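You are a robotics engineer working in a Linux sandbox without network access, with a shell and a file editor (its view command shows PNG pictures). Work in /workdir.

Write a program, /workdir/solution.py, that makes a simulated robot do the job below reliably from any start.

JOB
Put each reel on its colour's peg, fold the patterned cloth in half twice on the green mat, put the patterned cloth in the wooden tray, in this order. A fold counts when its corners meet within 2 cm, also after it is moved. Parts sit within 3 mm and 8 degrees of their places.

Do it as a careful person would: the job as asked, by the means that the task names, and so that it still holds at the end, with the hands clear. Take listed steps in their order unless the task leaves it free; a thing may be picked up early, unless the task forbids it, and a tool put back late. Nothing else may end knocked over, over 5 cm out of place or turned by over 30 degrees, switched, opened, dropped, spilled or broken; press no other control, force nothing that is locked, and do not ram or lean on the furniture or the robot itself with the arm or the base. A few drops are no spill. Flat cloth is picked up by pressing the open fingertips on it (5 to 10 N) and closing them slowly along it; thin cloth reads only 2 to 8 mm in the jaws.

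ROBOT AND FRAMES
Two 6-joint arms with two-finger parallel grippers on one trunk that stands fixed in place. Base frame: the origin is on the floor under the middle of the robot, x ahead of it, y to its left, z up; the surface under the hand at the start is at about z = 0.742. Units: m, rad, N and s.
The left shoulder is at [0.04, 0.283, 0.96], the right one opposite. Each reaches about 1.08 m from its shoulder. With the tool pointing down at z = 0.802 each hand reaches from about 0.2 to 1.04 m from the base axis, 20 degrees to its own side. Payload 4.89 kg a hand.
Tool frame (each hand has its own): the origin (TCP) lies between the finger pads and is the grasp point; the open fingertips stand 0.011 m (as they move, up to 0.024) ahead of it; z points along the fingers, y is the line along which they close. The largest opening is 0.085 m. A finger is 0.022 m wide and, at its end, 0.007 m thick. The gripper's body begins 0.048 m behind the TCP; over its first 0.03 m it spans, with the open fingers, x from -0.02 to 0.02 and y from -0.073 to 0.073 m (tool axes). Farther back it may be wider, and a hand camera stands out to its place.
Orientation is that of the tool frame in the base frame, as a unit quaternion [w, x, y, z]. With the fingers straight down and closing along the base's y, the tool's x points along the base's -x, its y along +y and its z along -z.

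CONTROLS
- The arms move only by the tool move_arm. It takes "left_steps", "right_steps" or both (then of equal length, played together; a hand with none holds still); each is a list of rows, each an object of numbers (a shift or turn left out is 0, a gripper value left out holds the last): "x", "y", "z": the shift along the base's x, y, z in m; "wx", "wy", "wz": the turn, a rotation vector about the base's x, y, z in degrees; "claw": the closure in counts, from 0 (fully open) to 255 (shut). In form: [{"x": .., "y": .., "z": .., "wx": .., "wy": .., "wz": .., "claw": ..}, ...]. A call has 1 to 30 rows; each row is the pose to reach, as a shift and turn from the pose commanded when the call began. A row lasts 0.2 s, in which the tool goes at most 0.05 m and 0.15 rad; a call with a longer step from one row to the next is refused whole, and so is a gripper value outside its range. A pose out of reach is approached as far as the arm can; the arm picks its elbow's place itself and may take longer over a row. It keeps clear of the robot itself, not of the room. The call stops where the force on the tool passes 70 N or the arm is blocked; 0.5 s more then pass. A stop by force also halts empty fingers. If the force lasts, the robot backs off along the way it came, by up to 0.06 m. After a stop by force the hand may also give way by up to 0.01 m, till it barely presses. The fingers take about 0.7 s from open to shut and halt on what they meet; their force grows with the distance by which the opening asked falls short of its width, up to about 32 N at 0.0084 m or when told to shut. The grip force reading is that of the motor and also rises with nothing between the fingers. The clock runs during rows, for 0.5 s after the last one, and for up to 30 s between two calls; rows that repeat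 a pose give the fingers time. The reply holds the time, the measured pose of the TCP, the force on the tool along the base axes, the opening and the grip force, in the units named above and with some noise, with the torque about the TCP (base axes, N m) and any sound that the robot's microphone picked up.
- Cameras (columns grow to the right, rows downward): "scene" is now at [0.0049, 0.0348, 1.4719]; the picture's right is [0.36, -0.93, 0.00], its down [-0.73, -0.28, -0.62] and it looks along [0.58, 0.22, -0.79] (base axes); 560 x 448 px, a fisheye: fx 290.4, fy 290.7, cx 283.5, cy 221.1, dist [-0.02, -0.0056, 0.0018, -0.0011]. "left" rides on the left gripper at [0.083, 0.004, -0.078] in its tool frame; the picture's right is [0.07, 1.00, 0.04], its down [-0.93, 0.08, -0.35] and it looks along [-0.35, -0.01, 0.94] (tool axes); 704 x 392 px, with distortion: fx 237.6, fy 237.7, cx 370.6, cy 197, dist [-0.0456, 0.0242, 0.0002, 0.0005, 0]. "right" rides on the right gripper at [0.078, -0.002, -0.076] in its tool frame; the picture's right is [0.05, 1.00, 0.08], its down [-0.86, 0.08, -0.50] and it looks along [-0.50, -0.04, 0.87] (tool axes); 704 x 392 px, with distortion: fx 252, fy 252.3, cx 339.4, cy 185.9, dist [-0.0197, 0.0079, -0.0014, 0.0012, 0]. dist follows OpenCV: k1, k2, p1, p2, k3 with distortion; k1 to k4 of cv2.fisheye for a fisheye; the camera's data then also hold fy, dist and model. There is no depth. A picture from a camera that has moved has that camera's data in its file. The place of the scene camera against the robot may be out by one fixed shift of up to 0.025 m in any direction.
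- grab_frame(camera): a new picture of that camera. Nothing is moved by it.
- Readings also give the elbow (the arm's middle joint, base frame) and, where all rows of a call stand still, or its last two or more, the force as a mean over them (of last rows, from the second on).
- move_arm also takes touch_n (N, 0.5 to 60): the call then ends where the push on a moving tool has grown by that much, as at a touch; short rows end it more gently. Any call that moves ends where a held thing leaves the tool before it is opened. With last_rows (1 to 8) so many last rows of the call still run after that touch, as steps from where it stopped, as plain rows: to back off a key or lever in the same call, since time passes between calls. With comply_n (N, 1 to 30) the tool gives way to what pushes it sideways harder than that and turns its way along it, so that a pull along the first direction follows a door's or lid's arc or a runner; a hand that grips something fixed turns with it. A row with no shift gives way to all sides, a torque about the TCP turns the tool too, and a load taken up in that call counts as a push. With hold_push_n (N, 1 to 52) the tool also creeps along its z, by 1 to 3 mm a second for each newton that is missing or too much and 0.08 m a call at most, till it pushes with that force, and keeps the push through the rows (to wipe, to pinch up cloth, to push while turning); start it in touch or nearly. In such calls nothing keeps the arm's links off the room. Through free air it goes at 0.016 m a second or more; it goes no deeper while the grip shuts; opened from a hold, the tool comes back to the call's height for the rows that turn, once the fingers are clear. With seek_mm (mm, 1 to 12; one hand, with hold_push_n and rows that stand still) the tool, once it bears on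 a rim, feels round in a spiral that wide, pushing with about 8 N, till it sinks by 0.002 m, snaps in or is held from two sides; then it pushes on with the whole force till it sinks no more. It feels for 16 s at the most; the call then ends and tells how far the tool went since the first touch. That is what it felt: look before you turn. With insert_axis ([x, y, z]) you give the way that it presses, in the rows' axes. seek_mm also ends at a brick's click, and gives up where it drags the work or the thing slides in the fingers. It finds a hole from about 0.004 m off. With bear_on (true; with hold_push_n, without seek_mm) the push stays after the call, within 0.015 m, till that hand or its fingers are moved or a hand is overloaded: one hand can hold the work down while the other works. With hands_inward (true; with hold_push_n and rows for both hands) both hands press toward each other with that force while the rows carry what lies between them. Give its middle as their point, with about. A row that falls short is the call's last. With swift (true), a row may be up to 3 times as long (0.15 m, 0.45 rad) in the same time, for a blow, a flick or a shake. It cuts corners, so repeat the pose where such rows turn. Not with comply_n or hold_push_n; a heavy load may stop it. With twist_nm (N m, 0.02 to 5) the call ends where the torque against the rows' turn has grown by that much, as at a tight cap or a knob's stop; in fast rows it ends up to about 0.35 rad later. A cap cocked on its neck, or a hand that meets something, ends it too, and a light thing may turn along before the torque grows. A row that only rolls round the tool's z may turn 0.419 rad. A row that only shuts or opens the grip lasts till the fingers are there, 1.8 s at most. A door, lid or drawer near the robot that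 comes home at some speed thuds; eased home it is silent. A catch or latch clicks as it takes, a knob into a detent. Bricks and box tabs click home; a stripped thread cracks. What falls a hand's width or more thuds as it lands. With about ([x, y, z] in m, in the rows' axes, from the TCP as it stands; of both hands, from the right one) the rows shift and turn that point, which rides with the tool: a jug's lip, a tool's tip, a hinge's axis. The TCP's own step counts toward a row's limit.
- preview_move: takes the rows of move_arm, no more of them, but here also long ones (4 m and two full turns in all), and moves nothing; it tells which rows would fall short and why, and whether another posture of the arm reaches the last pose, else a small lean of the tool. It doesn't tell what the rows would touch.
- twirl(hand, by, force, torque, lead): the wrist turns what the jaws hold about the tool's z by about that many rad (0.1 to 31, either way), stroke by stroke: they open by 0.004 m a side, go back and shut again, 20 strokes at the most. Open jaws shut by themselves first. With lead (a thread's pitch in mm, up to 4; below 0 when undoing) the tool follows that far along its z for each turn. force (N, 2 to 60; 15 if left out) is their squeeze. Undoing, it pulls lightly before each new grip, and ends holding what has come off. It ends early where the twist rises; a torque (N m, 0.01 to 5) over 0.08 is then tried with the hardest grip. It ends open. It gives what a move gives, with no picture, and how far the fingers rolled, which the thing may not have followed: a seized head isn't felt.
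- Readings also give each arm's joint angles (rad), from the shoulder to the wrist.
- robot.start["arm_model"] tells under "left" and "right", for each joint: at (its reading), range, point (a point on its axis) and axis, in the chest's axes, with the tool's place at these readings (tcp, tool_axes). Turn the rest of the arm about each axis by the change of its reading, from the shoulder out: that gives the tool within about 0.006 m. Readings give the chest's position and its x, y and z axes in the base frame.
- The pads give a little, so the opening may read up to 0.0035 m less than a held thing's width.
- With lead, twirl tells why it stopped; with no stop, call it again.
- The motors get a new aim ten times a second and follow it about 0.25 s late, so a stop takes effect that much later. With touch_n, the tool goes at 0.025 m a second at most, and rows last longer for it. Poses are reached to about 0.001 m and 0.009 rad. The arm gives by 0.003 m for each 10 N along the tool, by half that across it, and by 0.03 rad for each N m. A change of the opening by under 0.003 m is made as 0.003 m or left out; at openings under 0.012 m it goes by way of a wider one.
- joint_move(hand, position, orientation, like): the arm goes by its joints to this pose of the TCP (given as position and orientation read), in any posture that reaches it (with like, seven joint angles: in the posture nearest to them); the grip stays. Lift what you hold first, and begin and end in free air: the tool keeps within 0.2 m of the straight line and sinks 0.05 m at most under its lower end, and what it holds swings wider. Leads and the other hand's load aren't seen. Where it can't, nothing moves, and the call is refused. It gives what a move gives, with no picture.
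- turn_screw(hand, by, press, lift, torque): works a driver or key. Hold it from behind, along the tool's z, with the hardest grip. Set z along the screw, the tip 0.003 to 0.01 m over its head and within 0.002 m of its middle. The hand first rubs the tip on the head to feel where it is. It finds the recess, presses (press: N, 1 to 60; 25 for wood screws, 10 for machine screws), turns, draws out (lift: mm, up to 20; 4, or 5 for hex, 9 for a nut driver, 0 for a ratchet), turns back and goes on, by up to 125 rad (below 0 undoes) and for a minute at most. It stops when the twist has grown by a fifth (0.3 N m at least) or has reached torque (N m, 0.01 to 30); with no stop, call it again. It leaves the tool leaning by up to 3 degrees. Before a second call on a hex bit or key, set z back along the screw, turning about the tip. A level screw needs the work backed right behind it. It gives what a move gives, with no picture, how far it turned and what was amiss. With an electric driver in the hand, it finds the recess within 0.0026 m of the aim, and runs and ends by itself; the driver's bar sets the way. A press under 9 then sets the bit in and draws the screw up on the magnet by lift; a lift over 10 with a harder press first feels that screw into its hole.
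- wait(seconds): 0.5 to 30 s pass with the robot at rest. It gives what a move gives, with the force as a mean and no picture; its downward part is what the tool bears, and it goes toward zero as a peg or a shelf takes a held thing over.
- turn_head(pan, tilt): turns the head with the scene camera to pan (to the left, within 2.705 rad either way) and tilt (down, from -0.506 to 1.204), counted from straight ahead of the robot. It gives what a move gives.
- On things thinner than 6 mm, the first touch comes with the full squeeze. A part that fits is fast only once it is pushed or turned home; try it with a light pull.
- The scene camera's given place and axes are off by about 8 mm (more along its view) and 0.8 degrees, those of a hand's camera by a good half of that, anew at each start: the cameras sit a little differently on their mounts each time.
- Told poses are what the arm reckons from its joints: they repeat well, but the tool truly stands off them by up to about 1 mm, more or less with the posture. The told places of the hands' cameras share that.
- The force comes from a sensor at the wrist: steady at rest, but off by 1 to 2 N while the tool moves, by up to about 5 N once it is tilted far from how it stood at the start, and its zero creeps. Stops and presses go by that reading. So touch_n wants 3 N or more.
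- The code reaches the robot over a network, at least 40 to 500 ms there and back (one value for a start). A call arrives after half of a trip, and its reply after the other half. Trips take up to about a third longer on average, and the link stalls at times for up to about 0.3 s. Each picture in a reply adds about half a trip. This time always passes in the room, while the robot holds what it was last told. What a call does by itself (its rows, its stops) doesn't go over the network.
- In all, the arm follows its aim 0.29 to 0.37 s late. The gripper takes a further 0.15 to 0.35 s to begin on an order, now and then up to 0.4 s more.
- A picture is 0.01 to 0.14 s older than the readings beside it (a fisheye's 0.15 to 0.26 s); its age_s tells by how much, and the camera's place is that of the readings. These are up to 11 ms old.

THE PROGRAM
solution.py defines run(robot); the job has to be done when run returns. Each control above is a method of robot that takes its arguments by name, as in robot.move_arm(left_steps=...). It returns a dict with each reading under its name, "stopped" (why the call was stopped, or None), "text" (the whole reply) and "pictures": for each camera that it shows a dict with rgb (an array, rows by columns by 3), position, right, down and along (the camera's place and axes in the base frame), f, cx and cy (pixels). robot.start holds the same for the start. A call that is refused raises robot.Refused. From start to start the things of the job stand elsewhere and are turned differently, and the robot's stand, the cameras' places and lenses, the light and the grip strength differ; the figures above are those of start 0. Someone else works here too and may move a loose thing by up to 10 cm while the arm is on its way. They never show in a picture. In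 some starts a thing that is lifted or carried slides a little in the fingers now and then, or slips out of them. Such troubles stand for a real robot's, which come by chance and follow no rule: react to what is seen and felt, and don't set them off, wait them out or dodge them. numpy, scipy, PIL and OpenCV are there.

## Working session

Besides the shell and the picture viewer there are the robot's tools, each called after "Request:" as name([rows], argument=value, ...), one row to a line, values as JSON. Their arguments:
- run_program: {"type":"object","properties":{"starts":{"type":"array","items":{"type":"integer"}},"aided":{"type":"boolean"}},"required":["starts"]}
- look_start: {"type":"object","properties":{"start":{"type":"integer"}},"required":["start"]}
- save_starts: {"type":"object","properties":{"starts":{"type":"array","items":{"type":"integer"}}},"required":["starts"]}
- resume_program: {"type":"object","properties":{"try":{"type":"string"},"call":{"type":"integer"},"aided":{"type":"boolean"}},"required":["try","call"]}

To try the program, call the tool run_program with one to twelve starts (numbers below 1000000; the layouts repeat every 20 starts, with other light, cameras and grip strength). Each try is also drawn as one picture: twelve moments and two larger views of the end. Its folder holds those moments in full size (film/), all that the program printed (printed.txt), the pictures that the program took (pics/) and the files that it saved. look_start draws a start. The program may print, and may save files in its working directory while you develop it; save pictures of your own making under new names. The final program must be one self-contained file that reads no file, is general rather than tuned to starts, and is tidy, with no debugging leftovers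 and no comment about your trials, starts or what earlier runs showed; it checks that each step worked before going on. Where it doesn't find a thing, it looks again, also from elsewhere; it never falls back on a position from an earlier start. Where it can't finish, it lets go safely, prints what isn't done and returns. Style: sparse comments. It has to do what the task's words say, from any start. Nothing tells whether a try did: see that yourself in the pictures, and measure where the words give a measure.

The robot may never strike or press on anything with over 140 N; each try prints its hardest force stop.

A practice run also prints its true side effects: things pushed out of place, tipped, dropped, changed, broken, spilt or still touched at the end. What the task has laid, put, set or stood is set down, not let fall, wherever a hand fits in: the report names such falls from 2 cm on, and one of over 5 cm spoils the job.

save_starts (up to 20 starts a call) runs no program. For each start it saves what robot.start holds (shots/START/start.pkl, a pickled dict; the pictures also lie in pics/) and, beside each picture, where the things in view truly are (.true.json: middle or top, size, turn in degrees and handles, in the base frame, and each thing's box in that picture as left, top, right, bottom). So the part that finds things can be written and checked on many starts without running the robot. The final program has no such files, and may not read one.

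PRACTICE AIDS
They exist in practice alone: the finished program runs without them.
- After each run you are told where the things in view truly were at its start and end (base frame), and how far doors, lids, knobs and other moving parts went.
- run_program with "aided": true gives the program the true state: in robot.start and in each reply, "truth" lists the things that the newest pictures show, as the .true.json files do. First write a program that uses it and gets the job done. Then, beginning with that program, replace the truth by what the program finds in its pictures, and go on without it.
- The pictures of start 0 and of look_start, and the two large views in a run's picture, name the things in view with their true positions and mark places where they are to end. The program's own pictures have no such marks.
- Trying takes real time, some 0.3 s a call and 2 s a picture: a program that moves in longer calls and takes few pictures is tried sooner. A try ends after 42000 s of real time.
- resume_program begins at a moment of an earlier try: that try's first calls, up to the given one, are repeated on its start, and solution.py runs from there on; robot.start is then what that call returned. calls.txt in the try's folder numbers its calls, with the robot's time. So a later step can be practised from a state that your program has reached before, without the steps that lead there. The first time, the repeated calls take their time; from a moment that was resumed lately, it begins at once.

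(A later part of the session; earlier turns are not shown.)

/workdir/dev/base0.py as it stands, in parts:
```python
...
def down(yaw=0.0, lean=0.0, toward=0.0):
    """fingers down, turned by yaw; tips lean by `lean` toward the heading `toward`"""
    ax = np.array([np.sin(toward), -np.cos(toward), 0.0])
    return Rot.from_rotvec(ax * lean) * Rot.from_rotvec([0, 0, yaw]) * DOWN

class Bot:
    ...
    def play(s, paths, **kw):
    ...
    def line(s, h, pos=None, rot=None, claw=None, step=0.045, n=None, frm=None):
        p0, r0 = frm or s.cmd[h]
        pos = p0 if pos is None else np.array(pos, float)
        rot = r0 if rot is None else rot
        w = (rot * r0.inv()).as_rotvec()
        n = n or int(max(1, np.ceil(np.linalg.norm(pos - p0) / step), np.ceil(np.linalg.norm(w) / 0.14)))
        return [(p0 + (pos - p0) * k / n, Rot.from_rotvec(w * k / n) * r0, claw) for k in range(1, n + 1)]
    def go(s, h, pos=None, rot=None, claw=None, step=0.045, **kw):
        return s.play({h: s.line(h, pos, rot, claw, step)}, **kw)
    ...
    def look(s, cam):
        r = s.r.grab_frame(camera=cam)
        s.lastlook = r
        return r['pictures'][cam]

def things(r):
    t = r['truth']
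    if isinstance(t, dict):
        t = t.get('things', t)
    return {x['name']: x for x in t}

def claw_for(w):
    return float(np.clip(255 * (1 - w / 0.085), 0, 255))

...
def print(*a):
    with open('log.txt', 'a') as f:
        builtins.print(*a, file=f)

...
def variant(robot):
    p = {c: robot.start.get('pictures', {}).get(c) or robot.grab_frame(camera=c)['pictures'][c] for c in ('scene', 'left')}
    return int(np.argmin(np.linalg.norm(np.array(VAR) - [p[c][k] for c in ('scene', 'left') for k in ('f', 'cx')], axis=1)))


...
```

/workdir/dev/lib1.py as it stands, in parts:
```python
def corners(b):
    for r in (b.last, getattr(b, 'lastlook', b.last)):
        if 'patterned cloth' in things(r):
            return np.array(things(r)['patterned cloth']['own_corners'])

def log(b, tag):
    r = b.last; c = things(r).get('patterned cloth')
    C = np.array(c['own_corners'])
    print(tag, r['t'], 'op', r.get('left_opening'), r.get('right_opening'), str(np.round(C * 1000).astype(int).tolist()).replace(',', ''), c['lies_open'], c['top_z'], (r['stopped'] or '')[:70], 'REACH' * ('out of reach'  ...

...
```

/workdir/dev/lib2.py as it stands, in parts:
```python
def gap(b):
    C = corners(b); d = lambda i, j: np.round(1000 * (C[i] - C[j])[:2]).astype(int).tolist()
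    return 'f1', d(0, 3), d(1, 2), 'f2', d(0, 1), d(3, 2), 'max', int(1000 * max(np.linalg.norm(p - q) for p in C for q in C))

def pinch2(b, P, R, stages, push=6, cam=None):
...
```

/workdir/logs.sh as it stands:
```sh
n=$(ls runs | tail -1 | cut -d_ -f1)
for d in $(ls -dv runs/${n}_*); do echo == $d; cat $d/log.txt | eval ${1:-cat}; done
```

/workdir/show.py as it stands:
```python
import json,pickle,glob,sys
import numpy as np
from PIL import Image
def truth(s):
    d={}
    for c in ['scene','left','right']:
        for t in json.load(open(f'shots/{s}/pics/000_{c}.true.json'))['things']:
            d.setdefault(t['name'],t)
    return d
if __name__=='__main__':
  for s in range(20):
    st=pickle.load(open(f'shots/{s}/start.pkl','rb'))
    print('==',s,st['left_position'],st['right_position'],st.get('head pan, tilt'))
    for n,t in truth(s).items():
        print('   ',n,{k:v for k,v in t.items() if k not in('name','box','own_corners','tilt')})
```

```bash
cd /workdir && bash logs.sh "grep -E '^(pinch|f1|off)'"
```

```text
== runs/013_start11
pinch 18.9 op 0.0043 0.004 [[821 -164 742] [830 196 742] [495 209 742] [478 -150 742]] 0.97 0.755  
pinch 39.4 op 0.0019 0.0 [[800 -163 742] [809 197 742] [515 209 742] [496 -150 742]] 0.85 0.762  
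off 50.8 op 0.0852 0.0848 [[795 8 742] [616 249 742] [636 254 742] [518 -9 742]] 0.46 0.78  
f1 [277, 17] [-20, -5] f2 [179, -241] [-118, -263] max 300
pinch 69.6 op 0.0852 0.0048 [[786 2 742] [588 251 742] [620 260 742] [509 3 742]] 0.45 0.782  
pinch 89.7 op 0.0852 0.0019 [[774 10 742] [561 244 747] [598 259 753] [500 29 742]] 0.4 0.779  
off 100.9 op 0.0852 0.0848 [[646 100 742] [580 165 772] [593 178 766] [562 214 778]] 0.19 0.803  
f1 [84, -114] [-13, -13] f2 [66, -65] [-31, 36] max 146
== runs/013_start31
pinch 18.7 op 0.0072 0.0076 [[816 -166 742] [834 191 742] [496 208 742] [482 -151 742]] 0.96 0.758  
pinch 43.3 op 0.0016 0.0016 [[798 -166 742] [815 194 742] [516 207 742] [502 -152 742]] 0.85 0.771  
off 54.8 op 0.0852 0.0852 [[646 -158 743] [663 201 742] [663 199 742] [637 -160 742]] 0.51 0.755  
f1 [9, 2] [0, 2] f2 [-17, -359] [-26, -359] max 361
pinch 70.0 op 0.0852 0.008 [[649 -146 743] [664 188 743] [664 186 742] [640 -149 742]] 0.48 0.775  
pinch 90.1 op 0.0852 0.002 [[650 -126 743] [664 167 742] [666 161 742] [641 -128 742]] 0.42 0.775  
off 101.5 op 0.0852 0.0852 [[665 76 742] [654 88 746] [653 88 742] [622 84 742]] 0.25 0.766  
f1 [43, -8] [1, 0] f2 [11, -12] [-31, -4] max 43
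== runs/013_start51
pinch 15.9 op 0.01 0.0112 [[815 -166 742] [832 193 742] [499 210 742] [482 -150 742]] 0.95 0.764  
pinch 23.0 op 0.0016 0.0016 [[795 -164 742] [810 195 742] [520 209 742] [502 -150 742]] 0.84 0.771  
off 35.7 op 0.0848 0.0848 [[643 -157 743] [659 202 742] [659 204 742] [643 -156 742]] 0.51 0.751  
f1 [0, -1] [0, -2] f2 [-16, -359] [-16, -360] max 361
pinch 47.1 op 0.0848 0.0108 [[642 -144 743] [655 191 742] [654 193 742] [642 -143 742]] 0.47 0.768  
pinch 59.4 op 0.0848 0.0024 [[649 -122 743] [652 176 742] [652 179 742] [648 -121 742]] 0.42 0.78  
off 72.3 op 0.0848 0.0853 [[658 82 742] [650 92 743] [648 99 743] [652 88 743]] 0.26 0.77  
f1 [6, -6] [2, -7] f2 [8, -10] [4, -11] max 19
== runs/013_start71
pinch 18.6 op 0.0065 0.006 [[819 -167 742] [836 193 742] [495 209 742] [478 -151 742]] 0.97 0.755  
pinch 37.9 op 0.0009 0.0003 [[803 -166 742] [819 193 742] [511 208 742] [496 -152 742]] 0.88 0.758  
off 49.3 op 0.0852 0.0848 [[800 -48 742] [818 162 745] [788 216 744] [518 31 742]] 0.49 0.799  
f1 [282, -79] [30, -54] f2 [-18, -210] [-270, -185] max 327
pinch 65.4 op 0.0852 0.0071 [[799 -48 742] [813 164 747] [782 218 745] [520 43 742]] 0.47 0.794  
pinch 84.7 op 0.0852 0.0015 [[796 -47 742] [809 170 747] [767 226 744] [525 60 742]] 0.45 0.792  
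off 96.0 op 0.0852 0.0848 [[637 41 742] [836 144 750] [628 232 743] [642 227 742]] 0.23 0.796  
f1 [-5, -186] [208, -88] f2 [-199, -103] [14, -5] max 225
== runs/013_start91
pinch 11.3 op 0.0123 0.0132 [[819 -166 742] [835 193 742] [496 209 742] [479 -150 742]] 0.97 0.757  
pinch 24.3 op 0.002 0.002 [[793 -165 742] [807 195 742] [522 208 742] [505 -152 742]] 0.82 0.771  
off 37.2 op 0.0851 0.0847 [[641 -158 742] [653 201 742] [656 200 742] [635 -160 742]] 0.5 0.753  
f1 [6, 2] [-3, 1] f2 [-12, -359] [-21, -360] max 361
pinch 49.1 op 0.0851 0.0123 [[641 -148 742] [651 195 742] [654 193 742] [636 -150 742]] 0.48 0.77  
pinch 57.0 op 0.0851 0.002 [[653 -115 743] [649 170 742] [654 166 742] [645 -119 742]] 0.41 0.781  
off 69.8 op 0.0851 0.0851 [[623 56 742] [649 86 756] [660 76 747] [641 84 753]] 0.24 0.765  
f1 [-18, -28] [-11, 10] f2 [-26, -30] [-19, 8] max 42
== runs/013_start111
pinch 14.8 op 0.0035 0.004 [[819 -167 742] [838 191 742] [496 210 742] [478 -149 742]] 0.98 0.752  
pinch 28.5 op 0.0051 0.0061 [[808 -166 742] [828 193 742] [506 210 742] [491 -149 742]] 0.91 0.757  
pinch 48.2 op 0.0019 0.0016 [[791 -166 742] [810 194 742] [523 208 742] [510 -152 742]] 0.81 0.757  
off 60.8 op 0.0851 0.0848 [[641 -159 742] [657 201 743] [657 199 742] [630 -160 742]] 0.47 0.761  
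f1 [11, 1] [0, 2] f2 [-16, -360] [-27, -359] max 362
pinch 74.4 op 0.0851 0.0035 [[643 -151 742] [658 194 743] [657 193 742] [631 -153 742]] 0.45 0.768  
pinch 87.9 op 0.0851 0.0072 [[642 -142 742] [657 184 743] [656 184 742] [629 -144 742]] 0.43 0.783  
pinch 107.2 op 0.0851 0.0024 [[649 -122 742] [653 173 743] [654 171 742] [633 -127 742]] 0.39 0.787  
off 118.6 op 0.0851 0.0851 [[659 74 742] [644 94 742] [645 93 742] [612 75 742]] 0.23 0.771  
f1 [47, -1] [-1, 1] f2 [15, -20] [-33, -18] max 47
```

```bash
cd /workdir && python3 - <<'E'
from PIL import Image
import glob
M=Image.new('RGB',(1760,1280))
for j,s in enumerate([31,51,91,111]):
  fs=sorted(glob.glob(f'runs/013_start{s}/pics/*right.png'))[-3:]
  for k,f in enumerate(fs):
    im=Image.open(f).convert('RGB').crop((130,20,570,340))
    M.paste(im,(440*k,320*j))
  im=Image.open(f'runs/013_start{s}/film.png').convert('RGB'); print(im.size)
  print(sorted(glob.glob(f'runs/013_start{s}/film/*')), Image.open(sorted(glob.glob(f'runs/013_start{s}/film/*'))[-1]).size)
M=M.point(lambda v:int(255*(v/255)**0.8))
M.crop((0,0,1320,1280)).save('/tmp/m.png')
E
```

```text
(1280, 1000)
['runs/013_start31/film/00_0s.png', 'runs/013_start31/film/01_6s.png', 'runs/013_start31/film/02_19s.png', 'runs/013_start31/film/03_43s.png', 'runs/013_start31/film/04_51s.png', 'runs/013_start31/film/05_56s.png', 'runs/013_start31/film/06_56s.png', 'runs/013_start31/film/07_62s.png', 'runs/013_start31/film/08_70s.png', 'runs/013_start31/film/09_90s.png', 'runs/013_start31/film/10_98s.png', 'runs/013_start31/film/11_103s.png'] (640, 400)
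(1280, 1000)
['runs/013_start51/film/00_0s.png', 'runs/013_start51/film/01_6s.png', 'runs/013_start51/film/02_16s.png', 'runs/013_start51/film/03_23s.png', 'runs/013_start51/film/04_29s.png', 'runs/013_start51/film/05_36s.png', 'runs/013_start51/film/06_41s.png', 'runs/013_start51/film/07_47s.png', 'runs/013_start51/film/08_59s.png', 'runs/013_start51/film/09_65s.png', 'runs/013_start51/film/10_72s.png', 'runs/013_start51/film/11_74s.png'] (640, 400)
(1280, 1000)
['runs/013_start91/film/00_0s.png', 'runs/013_start91/film/01_7s.png', 'runs/013_start91/film/02_12s.png', 'runs/013_start91/film/03_24s.png', 'runs/013_start91/film/04_30s.png', 'runs/013_start91/film/05_37s.png', 'runs/013_start91/film/06_42s.png', 'runs/013_start91/film/07_49s.png', 'runs/013_start91/film/08_57s.png', 'runs/013_start91/film/09_63s.png', 'runs/013_start91/film/10_70s.png', 'runs/013_start91/film/11_72s.png'] (640, 400)
(1280, 1000)
['runs/013_start111/film/00_0s.png', 'runs/013_start111/film/01_5s.png', 'runs/013_start111/film/02_15s.png', 'runs/013_start111/film/03_28s.png', 'runs/013_start111/film/04_48s.png', 'runs/013_start111/film/05_54s.png', 'runs/013_start111/film/06_67s.png', 'runs/013_start111/film/07_74s.png', 'runs/013_start111/film/08_88s.png', 'runs/013_start111/film/09_107s.png', 'runs/013_start111/film/10_115s.png', 'runs/013_start111/film/11_120s.png'] (640, 400)
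```

View /tmp/m.png

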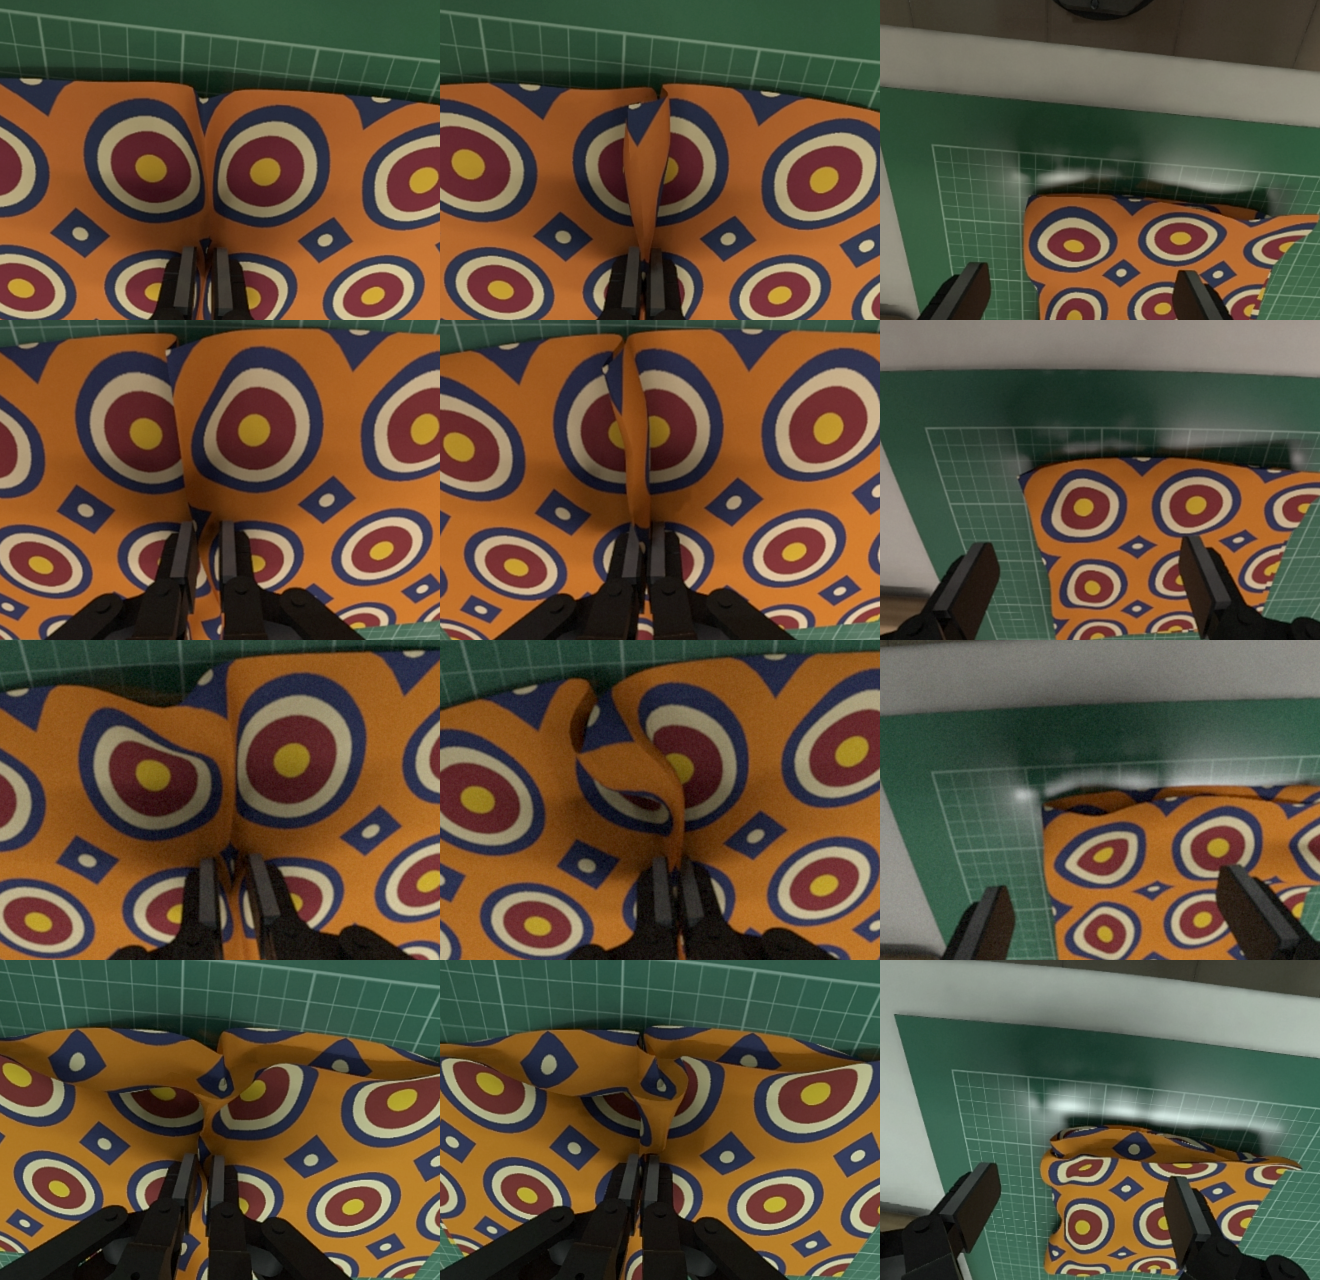

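```bash
cd /workdir && for s in 31 51 91 111; do grep -E '^(lift|ready|lay)' runs/013_start$s/log.txt | cut -d' ' -f1,6-; echo; done; python3 - <<'E'
from PIL import Image
fs=['runs/013_start31/film/10_98s.png','runs/013_start51/film/09_65s.png','runs/013_start91/film/09_63s.png','runs/013_start111/film/10_115s.png']
M=Image.new('RGB',(1280,800))
for k,f in enumerate(fs): M.paste(Image.open(f),(640*(k%2),400*(k//2)))
M.save('/tmp/m.png')
E
```

```text
lift [[645 -156 763] [680 201 767] [664 200 765] [614 -153 769]] 0.08 0.942  
ready [[768 -163 761] [787 195 762] [766 195 755] [757 -163 756]] 0.13 0.927  
lay [[646 -159 743] [663 201 742] [664 198 742] [637 -161 742]] 0.49 0.774  
lift [[654 -9 771] [650 45 767] [647 22 765] [635 1 758]] 0.07 0.943  
ready [[630 149 749] [646 207 755] [640 195 752] [604 188 742]] 0.11 0.923  
lay [[665 76 742] [653 89 746] [653 88 742] [622 84 742]] 0.25 0.768  

lift [[649 -158 766] [669 201 768] [658 202 767] [639 -156 764]] 0.08 0.941  
ready [[764 -163 761] [778 196 762] [774 197 756] [748 -160 754]] 0.13 0.924  
lay [[644 -158 743] [659 202 742] [659 203 742] [644 -156 742]] 0.49 0.773  
lift [[649 14 764] [646 36 760] [643 26 755] [648 14 761]] 0.07 0.94  
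ready [[637 209 744] [637 238 751] [640 227 743] [638 211 746]] 0.09 0.92  
lay [[658 82 742] [649 92 744] [648 99 743] [652 88 743]] 0.25 0.77  

lift [[646 -158 767] [678 199 769] [655 200 766] [639 -158 769]] 0.08 0.94  
ready [[763 -163 761] [782 195 763] [760 195 755] [742 -162 758]] 0.12 0.922  
lay [[641 -158 742] [654 202 742] [657 201 742] [635 -159 742]] 0.48 0.771  
lift [[638 9 764] [642 33 763] [654 12 769] [635 11 761]] 0.08 0.94  
ready [[615 167 745] [648 220 758] [643 171 755] [637 182 749]] 0.11 0.921  
lay [[622 55 742] [647 88 756] [660 76 747] [641 84 753]] 0.24 0.771  

lift [[649 -157 766] [685 200 770] [664 200 767] [646 -156 773]] 0.09 0.925  
ready [[756 -162 760] [767 197 762] [767 196 756] [751 -159 760]] 0.1 0.917  
lay [[641 -158 742] [658 201 743] [657 200 742] [630 -159 742]] 0.46 0.768  
lift [[650 -18 775] [638 53 758] [644 47 762] [621 -1 754]] 0.08 0.936  
ready [[637 197 747] [643 213 750] [642 209 747] [618 219 742]] 0.1 0.921  
lay [[659 74 742] [644 93 743] [645 93 742] [612 75 742]] 0.23 0.77  
```

View /tmp/m.png

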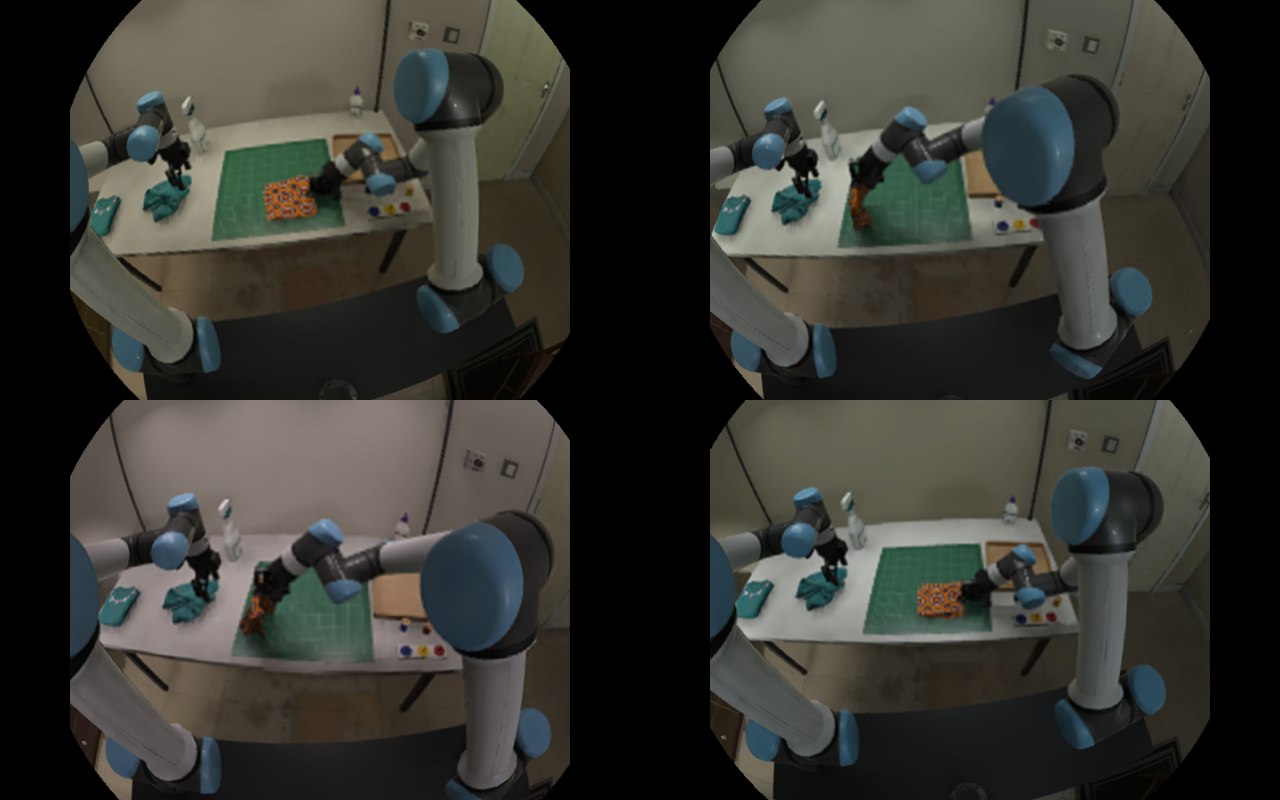

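```bash
cd /workdir && python3 - <<'E'
from show import *
for s in range(20):
    t=truth(s); tr=t['wooden tray']; ot=t['order tray']
    if s<2: print(tr, ot)
    c=np.array(tr['middle']); a=np.radians(tr['turn'] if 'turn' in tr else tr.get('yaw',0)); a=(a+np.pi/4)%(np.pi/2)-np.pi/4
    R=np.array([[np.cos(a),np.sin(a)],[-np.sin(a),np.cos(a)]])
    print(s,c[:2],round(np.degrees(a)),tr['size'],{n:np.round(R@(np.array(x.get('middle',x.get('top')))-c)[:2],2).tolist() for n,x in t.items() if ('bottle' in n or 'holder' in n or 'shirt' in n) and np.linalg.norm(np.array(x.get('middle',x.get('top')))-c)<0.45})
E
```

```text
{'name': 'wooden tray', 'centre': [0.73, -0.232, 0.758], 'size': [0.266, 0.266, 0.032], 'yaw': -92.0, 'tilt': 0, 'foot_top_z': [0.742, 0.775], 'box': [384, 178, 458, 263]} {'name': 'order tray', 'top': [0.73, -0.232, 0.748], 'size': [0.255, 0.255], 'yaw': -92.0}Traceback (most recent call last):
  File "<stdin>", line 5, in <module>
KeyError: 'middle'
```

```bash
cd /workdir && python3 - <<'E'
from show import *
for s in range(20):
    t=truth(s); tr=t['wooden tray']; ot=t['order tray']
    c=np.array(tr['centre']); a=np.radians(tr['yaw']); a=(a+np.pi/4)%(np.pi/2)-np.pi/4
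    R=np.array([[np.cos(a),np.sin(a)],[-np.sin(a),np.cos(a)]])
    print(s,c[:2],round(np.degrees(a)),ot['size'][0],'r %.2f'%np.hypot(c[0]-.06,c[1]+.42),{n[:6]:np.round(R@(np.array(x.get('centre',x.get('top')))-c)[:2],2).tolist() for n,x in t.items() if ('bottle' in n or 'holder' in n or 'shirt' in n or 'mat' in n) and np.linalg.norm(np.array(x.get('centre',x.get('top')))-c)<0.55})
print(truth(0)['patterned cloth'])
E
```

```text
0 [ 0.73  -0.232] -2 0.255 r 0.70 {'green ': [-0.08, 0.39], 'reel h': [-0.28, -0.0]}
1 [ 0.765 -0.091] 13 0.258 r 0.78 {'green ': [-0.05, 0.39], 'reel h': [-0.29, 0.05]}
2 [ 0.751 -0.361] -4 0.247 r 0.69 {'green ': [-0.06, 0.39], 'reel h': [-0.26, 0.01]}
3 [ 0.861 -0.249] -9 0.244 r 0.82 {'green ': [-0.16, 0.37], 'reel h': [-0.26, -0.06]}
4 [ 0.77  -0.222] -10 0.235 r 0.74 {'green ': [-0.13, 0.4], 'reel h': [-0.29, -0.02]}
5 [ 0.868 -0.332] 5 0.232 r 0.81 {'green ': [-0.02, 0.42], 'reel h': [-0.28, 0.07]}
6 [ 0.817 -0.251] -5 0.231 r 0.78 {'green ': [-0.11, 0.39], 'reel h': [-0.26, -0.02]}
7 [ 0.805 -0.187] 4 0.256 r 0.78 {'green ': [-0.02, 0.39], 'reel h': [-0.24, 0.03]}
8 [ 0.793 -0.321] 9 0.255 r 0.74 {'green ': [-0.05, 0.4], 'reel h': [-0.28, 0.03]}
9 [ 0.869 -0.354] -1 0.25 r 0.81 {'green ': [-0.07, 0.38], 'reel h': [-0.3, 0.0]}Traceback (most recent call last):
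  File "<stdin>", line 3, in <module>
KeyError: 'wooden tray'
```

```bash
cd /workdir && python3 - <<'E'
from show import *
for s in list(range(10,20))+[31,51,71,91,111]:
    t=truth(s)
    if 'order tray' not in t: print(s,list(t)); continue
    ot=t['order tray']
    c=np.array(ot['top']); a=np.radians(ot['yaw']); a=(a+np.pi/4)%(np.pi/2)-np.pi/4
    R=np.array([[np.cos(a),np.sin(a)],[-np.sin(a),np.cos(a)]])
    print(s,c[:2],round(np.degrees(a)),ot['size'][0],'r %.2f'%np.hypot(c[0]-.06,c[1]+.42),{n[:6]:np.round(R@(np.array(x.get('centre',x.get('top')))-c)[:2],2).tolist() for n,x in t.items() if ('bottle' in n or 'holder' in n or 'shirt' in n or 'mat' in n) and np.linalg.norm(np.array(x.get('centre',x.get('top')))-c)<0.55})
for s in range(20):
    t=truth(s); m=np.array(t['green mat']['top'])
    print(s,{n[:6]:np.round((np.array(x.get('centre',x.get('top')))-m)[:2],2).tolist() for n,x in t.items() if ('bottle' in n)})
E
```

```text
10 [ 0.914 -0.16 ] -11 0.228 r 0.89 {'green ': [-0.21, 0.35], 'reel h': [-0.3, -0.08]}
11 [ 0.7   -0.332] -9 0.263 r 0.65 {'green ': [-0.1, 0.37], 'reel h': [-0.26, -0.03]}
12 [ 0.787 -0.276] -12 0.255 r 0.74 {'green ': [-0.14, 0.38], 'reel h': [-0.28, -0.03]}
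13 [ 0.69  -0.302] -7 0.264 r 0.64 {'green ': [-0.05, 0.39], 'reel h': [-0.24, -0.01]}
14 [ 0.964 -0.324] 8 0.242 r 0.91 {'green ': [-0.06, 0.39], 'reel h': [-0.31, 0.04]}
15 [ 0.8   -0.365] -18 0.243 r 0.74 {'green ': [-0.23, 0.34], 'reel h': [-0.32, -0.08]}
16 [ 0.858 -0.146] 9 0.236 r 0.84 {'green ': [-0.03, 0.39], 'reel h': [-0.25, 0.02]}
17 [ 0.812 -0.317] -4 0.263 r 0.76 {'green ': [-0.12, 0.39], 'reel h': [-0.29, -0.01]}
18 [ 0.895 -0.159] 12 0.249 r 0.87 {'green ': [0.01, 0.39], 'reel h': [-0.26, 0.05]}
19 [ 0.875 -0.336] -8 0.233 r 0.82 {'green ': [-0.11, 0.37], 'reel h': [-0.26, -0.04]}
31 [ 0.7   -0.332] -9 0.263 r 0.65 {'green ': [-0.1, 0.37], 'reel h': [-0.26, -0.03]}
51 [ 0.7   -0.332] -9 0.263 r 0.65 {'green ': [-0.1, 0.37], 'reel h': [-0.26, -0.03]}
71 [ 0.7   -0.332] -9 0.263 r 0.65 {'green ': [-0.1, 0.37], 'reel h': [-0.26, -0.03]}
91 [ 0.7   -0.332] -9 0.263 r 0.65 {'green ': [-0.1, 0.37], 'reel h': [-0.26, -0.03]}
111 [ 0.7   -0.332] -9 0.263 r 0.65 {'green ': [-0.1, 0.37], 'reel h': [-0.26, -0.03]}
0 {}
1 {'glue b': [0.28, 0.35]}
2 {}
3 {}
4 {}
5 {}
6 {}
7 {}
8 {}
9 {'glue b': [-0.16, 0.42]}
10 {}
11 {}
12 {}
13 {}
14 {}
15 {}
16 {'spray ': [0.15, 0.44]}
17 {}
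18 {}
19 {}
```

```bash
cd /workdir && cat > dev/lib3.py <<'E'

def path(b, P, Y, u, pts, tag, **kw):
    rows = {}; head = np.arctan2(u[1], u[0])
    for h in P:
        rows[h] = []; frm = b.cmd[h]
        for s, z, t, n, op in pts:
            r = down(Y[h], np.radians(t), head)
            rows[h] += b.line(h, P[h] + u * s + Z * z + r.apply([0, 0, -0.0245]), r, None if op is None else claw_for(op), n=n, frm=frm, step=0.035); frm = rows[h][-1][:2]
    b.play(rows, **kw)
    if tag: log(b, tag)

def lay(b, E, Y, u, hang, mode, t1=45, zend=0.012):
    """E: where the tips end"""
    if mode == 0:
        path(b, E, Y, u, [(0.29, hang + 0.05, t1, None, None)], 'ready')
        path(b, E, Y, u, [(0.27, hang + 0.035, t1, 1, None), (0.15, hang - 0.015, t1, 5, None), (0.09, hang - 0.06, t1, 3, None), (0, zend, t1, 6, None)], None)
    elif mode == 1:
        path(b, E, Y, u, [(0.25, hang + 0.045, t1, None, None)], 'ready')
        path(b, E, Y, u, [(0.115, hang - 0.015, t1, 3, None), (0, zend, t1, 4, None)], None)
    else:
        path(b, E, Y, u, [(0.12, hang + 0.05, t1, None, None)], 'ready')
        path(b, E, Y, u, [(0.17, hang + 0.05, t1, 1, None), (0.27, hang + 0.045, t1, 1, None), (0.15, hang - 0.02, t1, 1, None), (0.05, 0.05, t1, 1, None), (0, zend, t1, 3, None)], None, swift=True)
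    print('lay', b.last['t'], *gap(b), b.last['stopped'])

def off(b, E, Y, u, t1=45, zend=0.012):
    c, s = np.cos(np.radians(t1)), np.sin(np.radians(t1))
    path(b, E, Y, u, [(0, zend + 0.004, t1, 3, 0.016), (-0.05 * s, zend + 0.004 + 0.05 * c, t1, 3, 0.016), (0, 0.1, 0, 7, 0.085)], 'off')
    print(*gap(b))
E
cat > dev/e12.py <<'E'

def run(robot):
    b = Bot(robot)
    k = variant(robot); mode = k % 3
    st = [(0.036, 0.012), (0.04, 0)]
    side = 0.032; hang = 0.148
    T = things(robot.start)['order tray']
    C = corners(b); c = C.mean(0)
    u = C[0] + C[1] - C[2] - C[3]; u /= np.linalg.norm(u); v = np.cross(Z, u)
    yaw = np.arctan2(u[1], u[0])
    Y = dict(left=yaw - np.pi / 2, right=yaw + np.pi / 2)
    P = dict(left=c + v * (0.18 - side), right=c - v * (0.18 - side))
    pinch2(b, P, {h: down(Y[h]) for h in P}, st)
    path(b, P, Y, u, [(0, 0.03, 0, 3, None), (0, hang + 0.05, 0, 6, None)], None)
    E = {h: P[h] - u * 0.13 for h in P}
    lay(b, E, Y, u, hang, mode); off(b, E, Y, u)
    C = corners(b); z = c[2]
    v = C[1] + C[2] - C[0] - C[3]; v[2] = 0; v /= np.linalg.norm(v); u = np.cross(v, Z); yaw = np.arctan2(u[1], u[0])
    c = C.mean(0) - u * (0.09 if k < 3 else 0.075); c[2] = z
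    b.go('left', c + v * 0.35 + Z * 0.25, down(yaw - np.pi / 2))
    Y = dict(right=yaw); P = dict(right=c)
    pinch2(b, P, {h: down(Y[h]) for h in P}, st)
    path(b, P, Y, v, [(0, 0.03, 0, 3, None), (0, hang + 0.05, 0, 6, None)], None)
    E = {h: P[h] - v * 0.09 for h in P}
    lay(b, E, Y, v, hang, mode); off(b, E, Y, v)
    b.look('right')
    w = 0.05
    P = dict(right=E['right'] - v * (0.032 + 0.008 - w / 2))
    pinch2(b, P, {h: down(Y[h]) for h in P}, [(w, 0)], cam='right')
    hang = 0.14
    path(b, P, Y, v, [(0.02, 0.04, 0, 3, None), (0.1, hang + 0.08, 0, 8, None)], 'lift')
    b.look('right')
    a = (np.radians(T['yaw']) + np.pi / 4) % (np.pi / 2) - np.pi / 4; u = np.array([np.cos(a), np.sin(a), 0]); half = T['size'][0] / 2
    Y = dict(right=a + np.pi / 2); P = dict(right=np.array(T['top']))
    path(b, P, Y, u, [(half + 0.03, hang + 0.08, 30, None, None), (half + 0.03, hang + 0.025, 30, 3, None)], 'ready')
    e = half - 0.03 - hang
    path(b, P, Y, u, [(half - 0.03, hang - 0.01, 30, 3, None), (half - 0.1, hang - 0.07, 30, 4, None), (e, 0.012, 30, 5, None)], 'lay')
    b.look('right')
    off(b, dict(right=P['right'] + u * e), Y, u, 30)
    b.go('right', P['right'] + Z * 0.12)
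    b.look('right')
E
cat dev/base0.py dev/lib1.py dev/lib2.py dev/lib3.py dev/e12.py > solution.py
```

```text
(no output)
```

Request:
run_program(starts=[11,31,51,71,91,111], aided=true)

```text
start 11: the program ran to its end; ended at 107 s after 36 calls; force stops 0; side effects: none; picture: runs/014_start11/film.png
truly, at the start (base frame, m): blue thread reel middle [0.537, -0.279, 0.761], turned 87.0 degrees; yellow thread reel middle [0.49, -0.426, 0.761], turned 171.0 degrees; red thread reel middle [0.517, -0.359, 0.761], turned -63.0 degrees; patterned cloth middle [0.656, 0.022, 0.743], its own corners [[0.828, -0.165, 0.742], [0.845, 0.191, 0.742], [0.485, 0.209, 0.742], [0.469, -0.15, 0.742]], 100% lying open; green mat top [0.664, 0.051, 0.742], turned 85.0 degrees; order tray top [0.7, -0.332, 0.745], turned -99.0 degrees; reel holder middle [0.437, -0.323, 0.761], turned -95.0 degrees; wooden tray middle [0.7, -0.332, 0.756], turned -99.0 degrees
truly, at the end (base frame, m): blue thread reel middle [0.537, -0.279, 0.761], turned 87.0 degrees; yellow thread reel middle [0.49, -0.426, 0.761], turned 171.0 degrees; red thread reel middle [0.517, -0.359, 0.761], turned -63.0 degrees; patterned cloth middle [0.713, -0.332, 0.754], its own corners [[0.819, -0.274, 0.746], [0.803, -0.269, 0.745], [0.815, -0.278, 0.746], [0.816, -0.287, 0.747]], 22% lying open; green mat top [0.664, 0.051, 0.742], turned 85.0 degrees; order tray top [0.7, -0.332, 0.745], turned -99.0 degrees; wooden tray middle [0.7, -0.332, 0.756], turned -99.0 degrees; teal t-shirt middle [0.693, 0.515, 0.766], its own corners (two of the hem, then the upper outer ends) [[0.71, 0.505, 0.741], [0.681, 0.566, 0.741], [0.663, 0.604, 0.745], [0.752, 0.436, 0.741]],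 the middle of its top edge [0.702, 0.629, 0.741], 24% lying open; reel holder middle [0.437, -0.323, 0.761], turned -95.0 degrees; glue bottle middle [1.014, -0.38, 0.827], turned 54.0 degrees; spray bottle middle [0.97, 0.375, 0.875], turned 170.0 degrees

start 31: the program ran to its end; ended at 127 s after 36 calls; force stops 0; side effects: none; picture: runs/014_start31/film.png
truly, at the start (base frame, m): blue thread reel middle [0.537, -0.279, 0.761], turned 87.0 degrees; yellow thread reel middle [0.49, -0.426, 0.761], turned 171.0 degrees; red thread reel middle [0.517, -0.359, 0.761], turned -63.0 degrees; patterned cloth middle [0.656, 0.022, 0.743], its own corners [[0.828, -0.165, 0.742], [0.845, 0.191, 0.742], [0.485, 0.209, 0.742], [0.469, -0.15, 0.742]], 100% lying open; green mat top [0.664, 0.051, 0.742], turned 85.0 degrees; order tray top [0.7, -0.332, 0.745], turned -99.0 degrees; reel holder middle [0.437, -0.323, 0.761], turned -95.0 degrees; wooden tray middle [0.7, -0.332, 0.756], turned -99.0 degrees
truly, at the end (base frame, m): blue thread reel middle [0.537, -0.279, 0.761], turned 87.0 degrees; yellow thread reel middle [0.49, -0.426, 0.761], turned 171.0 degrees; red thread reel middle [0.517, -0.359, 0.761], turned -63.0 degrees; patterned cloth middle [0.715, -0.335, 0.753], its own corners [[0.82, -0.283, 0.746], [0.806, -0.272, 0.745], [0.822, -0.278, 0.745], [0.82, -0.293, 0.746]], 22% lying open; green mat top [0.664, 0.051, 0.742], turned 85.0 degrees; order tray top [0.7, -0.332, 0.745], turned -99.0 degrees; wooden tray middle [0.7, -0.332, 0.756], turned -99.0 degrees; teal t-shirt middle [0.693, 0.515, 0.766], its own corners (two of the hem, then the upper outer ends) [[0.71, 0.505, 0.741], [0.681, 0.566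, 0.741], [0.663, 0.604, 0.745], [0.752, 0.436, 0.741]], the middle of its top edge [0.702, 0.629, 0.741], 24% lying open; reel holder middle [0.437, -0.323, 0.761], turned -95.0 degrees; glue bottle middle [1.014, -0.38, 0.827], turned 54.0 degrees; spray bottle middle [0.97, 0.375, 0.875], turned 170.0 degrees

start 51: the program ran to its end; ended at 100 s after 36 calls; force stops 0; side effects: none; picture: runs/014_start51/film.png
truly, at the start (base frame, m): blue thread reel middle [0.537, -0.279, 0.761], turned 87.0 degrees; yellow thread reel middle [0.49, -0.426, 0.761], turned 171.0 degrees; red thread reel middle [0.517, -0.359, 0.761], turned -63.0 degrees; patterned cloth middle [0.656, 0.022, 0.743], its own corners [[0.828, -0.165, 0.742], [0.845, 0.191, 0.742], [0.485, 0.209, 0.742], [0.469, -0.15, 0.742]], 100% lying open; green mat top [0.664, 0.051, 0.742], turned 85.0 degrees; order tray top [0.7, -0.332, 0.745], turned -99.0 degrees; reel holder middle [0.437, -0.323, 0.761], turned -95.0 degrees; wooden tray middle [0.7, -0.332, 0.756], turned -99.0 degrees
truly, at the end (base frame, m): blue thread reel middle [0.537, -0.279, 0.761], turned 87.0 degrees; yellow thread reel middle [0.49, -0.426, 0.761], turned 171.0 degrees; red thread reel middle [0.517, -0.359, 0.761], turned -63.0 degrees; patterned cloth middle [0.714, -0.329, 0.758], its own corners [[0.816, -0.27, 0.745], [0.804, -0.319, 0.751], [0.794, -0.335, 0.763], [0.797, -0.301, 0.745]], 21% lying open; green mat top [0.664, 0.051, 0.742], turned 85.0 degrees; order tray top [0.7, -0.332, 0.745], turned -99.0 degrees; wooden tray middle [0.7, -0.332, 0.756], turned -99.0 degrees; teal t-shirt middle [0.693, 0.515, 0.766], its own corners (two of the hem, then the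 upper outer ends) [[0.71, 0.505, 0.741], [0.681, 0.566, 0.741], [0.663, 0.604, 0.745], [0.752, 0.436, 0.741]], the middle of its top edge [0.702, 0.629, 0.741], 24% lying open; reel holder middle [0.437, -0.323, 0.761], turned -95.0 degrees; glue bottle middle [1.014, -0.38, 0.827], turned 54.0 degrees; spray bottle middle [0.97, 0.375, 0.875], turned 170.0 degrees

start 71: the program ran to its end; ended at 133 s after 36 calls; force stops 0; side effects: none; picture: runs/014_start71/film.png
truly, at the start (base frame, m): blue thread reel middle [0.537, -0.279, 0.761], turned 87.0 degrees; yellow thread reel middle [0.49, -0.426, 0.761], turned 171.0 degrees; red thread reel middle [0.517, -0.359, 0.761], turned -63.0 degrees; patterned cloth middle [0.656, 0.022, 0.743], its own corners [[0.828, -0.165, 0.742], [0.845, 0.191, 0.742], [0.485, 0.209, 0.742], [0.469, -0.15, 0.742]], 100% lying open; green mat top [0.664, 0.051, 0.742], turned 85.0 degrees; order tray top [0.7, -0.332, 0.745], turned -99.0 degrees; wooden tray middle [0.7, -0.332, 0.756], turned -99.0 degrees; reel holder middle [0.437, -0.323, 0.761], turned -95.0 degrees
truly, at the end (base frame, m): blue thread reel middle [0.537, -0.279, 0.761], turned 87.0 degrees; yellow thread reel middle [0.49, -0.426, 0.761], turned 171.0 degrees; red thread reel middle [0.517, -0.359, 0.761], turned -63.0 degrees; patterned cloth middle [0.712, -0.337, 0.758], its own corners [[0.805, -0.269, 0.75], [0.795, -0.258, 0.745], [0.81, -0.274, 0.752], [0.805, -0.288, 0.754]], 20% lying open; green mat top [0.664, 0.051, 0.742], turned 85.0 degrees; order tray top [0.7, -0.332, 0.745], turned -99.0 degrees; wooden tray middle [0.7, -0.332, 0.756], turned -99.0 degrees; teal t-shirt middle [0.693, 0.515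, 0.766], its own corners (two of the hem, then the upper outer ends) [[0.71, 0.505, 0.741], [0.681, 0.566, 0.741], [0.663, 0.604, 0.745], [0.752, 0.436, 0.741]], the middle of its top edge [0.702, 0.629, 0.741], 24% lying open; reel holder middle [0.437, -0.323, 0.761], turned -95.0 degrees; glue bottle middle [1.014, -0.38, 0.827], turned 54.0 degrees; spray bottle middle [0.97, 0.375, 0.875], turned 170.0 degrees

start 91: the program ran to its end; ended at 106 s after 36 calls; force stops 0; side effects: none; picture: runs/014_start91/film.png
truly, at the start (base frame, m): blue thread reel middle [0.537, -0.279, 0.761], turned 87.0 degrees; yellow thread reel middle [0.49, -0.426, 0.761], turned 171.0 degrees; red thread reel middle [0.517, -0.359, 0.761], turned -63.0 degrees; patterned cloth middle [0.656, 0.022, 0.743], its own corners [[0.828, -0.165, 0.742], [0.845, 0.191, 0.742], [0.485, 0.209, 0.742], [0.469, -0.15, 0.742]], 100% lying open; green mat top [0.664, 0.051, 0.742], turned 85.0 degrees; order tray top [0.7, -0.332, 0.745], turned -99.0 degrees; reel holder middle [0.437, -0.323, 0.761], turned -95.0 degrees; wooden tray middle [0.7, -0.332, 0.756], turned -99.0 degrees
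truly, at the end (base frame, m): blue thread reel middle [0.537, -0.279, 0.761], turned 87.0 degrees; yellow thread reel middle [0.49, -0.426, 0.761], turned 171.0 degrees; red thread reel middle [0.517, -0.359, 0.761], turned -63.0 degrees; patterned cloth middle [0.713, -0.336, 0.757], its own corners [[0.803, -0.257, 0.747], [0.784, -0.254, 0.745], [0.789, -0.249, 0.746], [0.816, -0.308, 0.761]], 21% lying open; green mat top [0.664, 0.051, 0.742], turned 85.0 degrees; order tray top [0.7, -0.332, 0.745], turned -99.0 degrees; wooden tray middle [0.7, -0.332, 0.756], turned -99.0 degrees; teal t-shirt middle [0.693, 0.515, 0.766], its own corners (two of the hem, then the upper outer ends) [[0.71, 0.505, 0.741], [0.681, 0.566, 0.741], [0.663, 0.604, 0.745], [0.752, 0.436, 0.741]], the middle of its top edge [0.702, 0.629, 0.741], 24% lying open; reel holder middle [0.437, -0.323, 0.761], turned -95.0 degrees; glue bottle middle [1.014, -0.38, 0.827], turned 54.0 degrees; spray bottle middle [0.97, 0.375, 0.875], turned 170.0 degrees

start 111: the program ran to its end; ended at 138 s after 36 calls; force stops 0; side effects: none; picture: runs/014_start111/film.png
truly, at the start (base frame, m): blue thread reel middle [0.537, -0.279, 0.761], turned 87.0 degrees; yellow thread reel middle [0.49, -0.426, 0.761], turned 171.0 degrees; red thread reel middle [0.517, -0.359, 0.761], turned -63.0 degrees; patterned cloth middle [0.656, 0.022, 0.743], its own corners [[0.828, -0.165, 0.742], [0.845, 0.191, 0.742], [0.485, 0.209, 0.742], [0.469, -0.15, 0.742]], 100% lying open; green mat top [0.664, 0.051, 0.742], turned 85.0 degrees; order tray top [0.7, -0.332, 0.745], turned -99.0 degrees; reel holder middle [0.437, -0.323, 0.761], turned -95.0 degrees; wooden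 tray middle [0.7, -0.332, 0.756], turned -99.0 degrees
truly, at the end (base frame, m): blue thread reel middle [0.537, -0.279, 0.761], turned 87.0 degrees; yellow thread reel middle [0.49, -0.426, 0.761], turned 171.0 degrees; red thread reel middle [0.517, -0.359, 0.761], turned -63.0 degrees; patterned cloth middle [0.724, -0.346, 0.766], its own corners [[0.801, -0.288, 0.745], [0.776, -0.317, 0.767], [0.751, -0.372, 0.745], [0.767, -0.408, 0.745]], 22% lying open; green mat top [0.664, 0.051, 0.742], turned 85.0 degrees; order tray top [0.7, -0.332, 0.745], turned -99.0 degrees; wooden tray middle [0.7, -0.332, 0.756], turned -99.0 degrees; teal t-shirt middle [0.693, 0.515, 0.766], its own corners (two of the hem, then the upper outer ends) [[0.71, 0.505, 0.741], [0.681, 0.566, 0.741], [0.663, 0.604, 0.745], [0.752, 0.436, 0.741]], the middle of its top edge [0.702, 0.629, 0.741], 24% lying open; reel holder middle [0.437, -0.323, 0.761], turned -95.0 degrees; glue bottle middle [1.014, -0.38, 0.827], turned 54.0 degrees; spray bottle middle [0.97, 0.375, 0.875], turned 170.0 degrees
```

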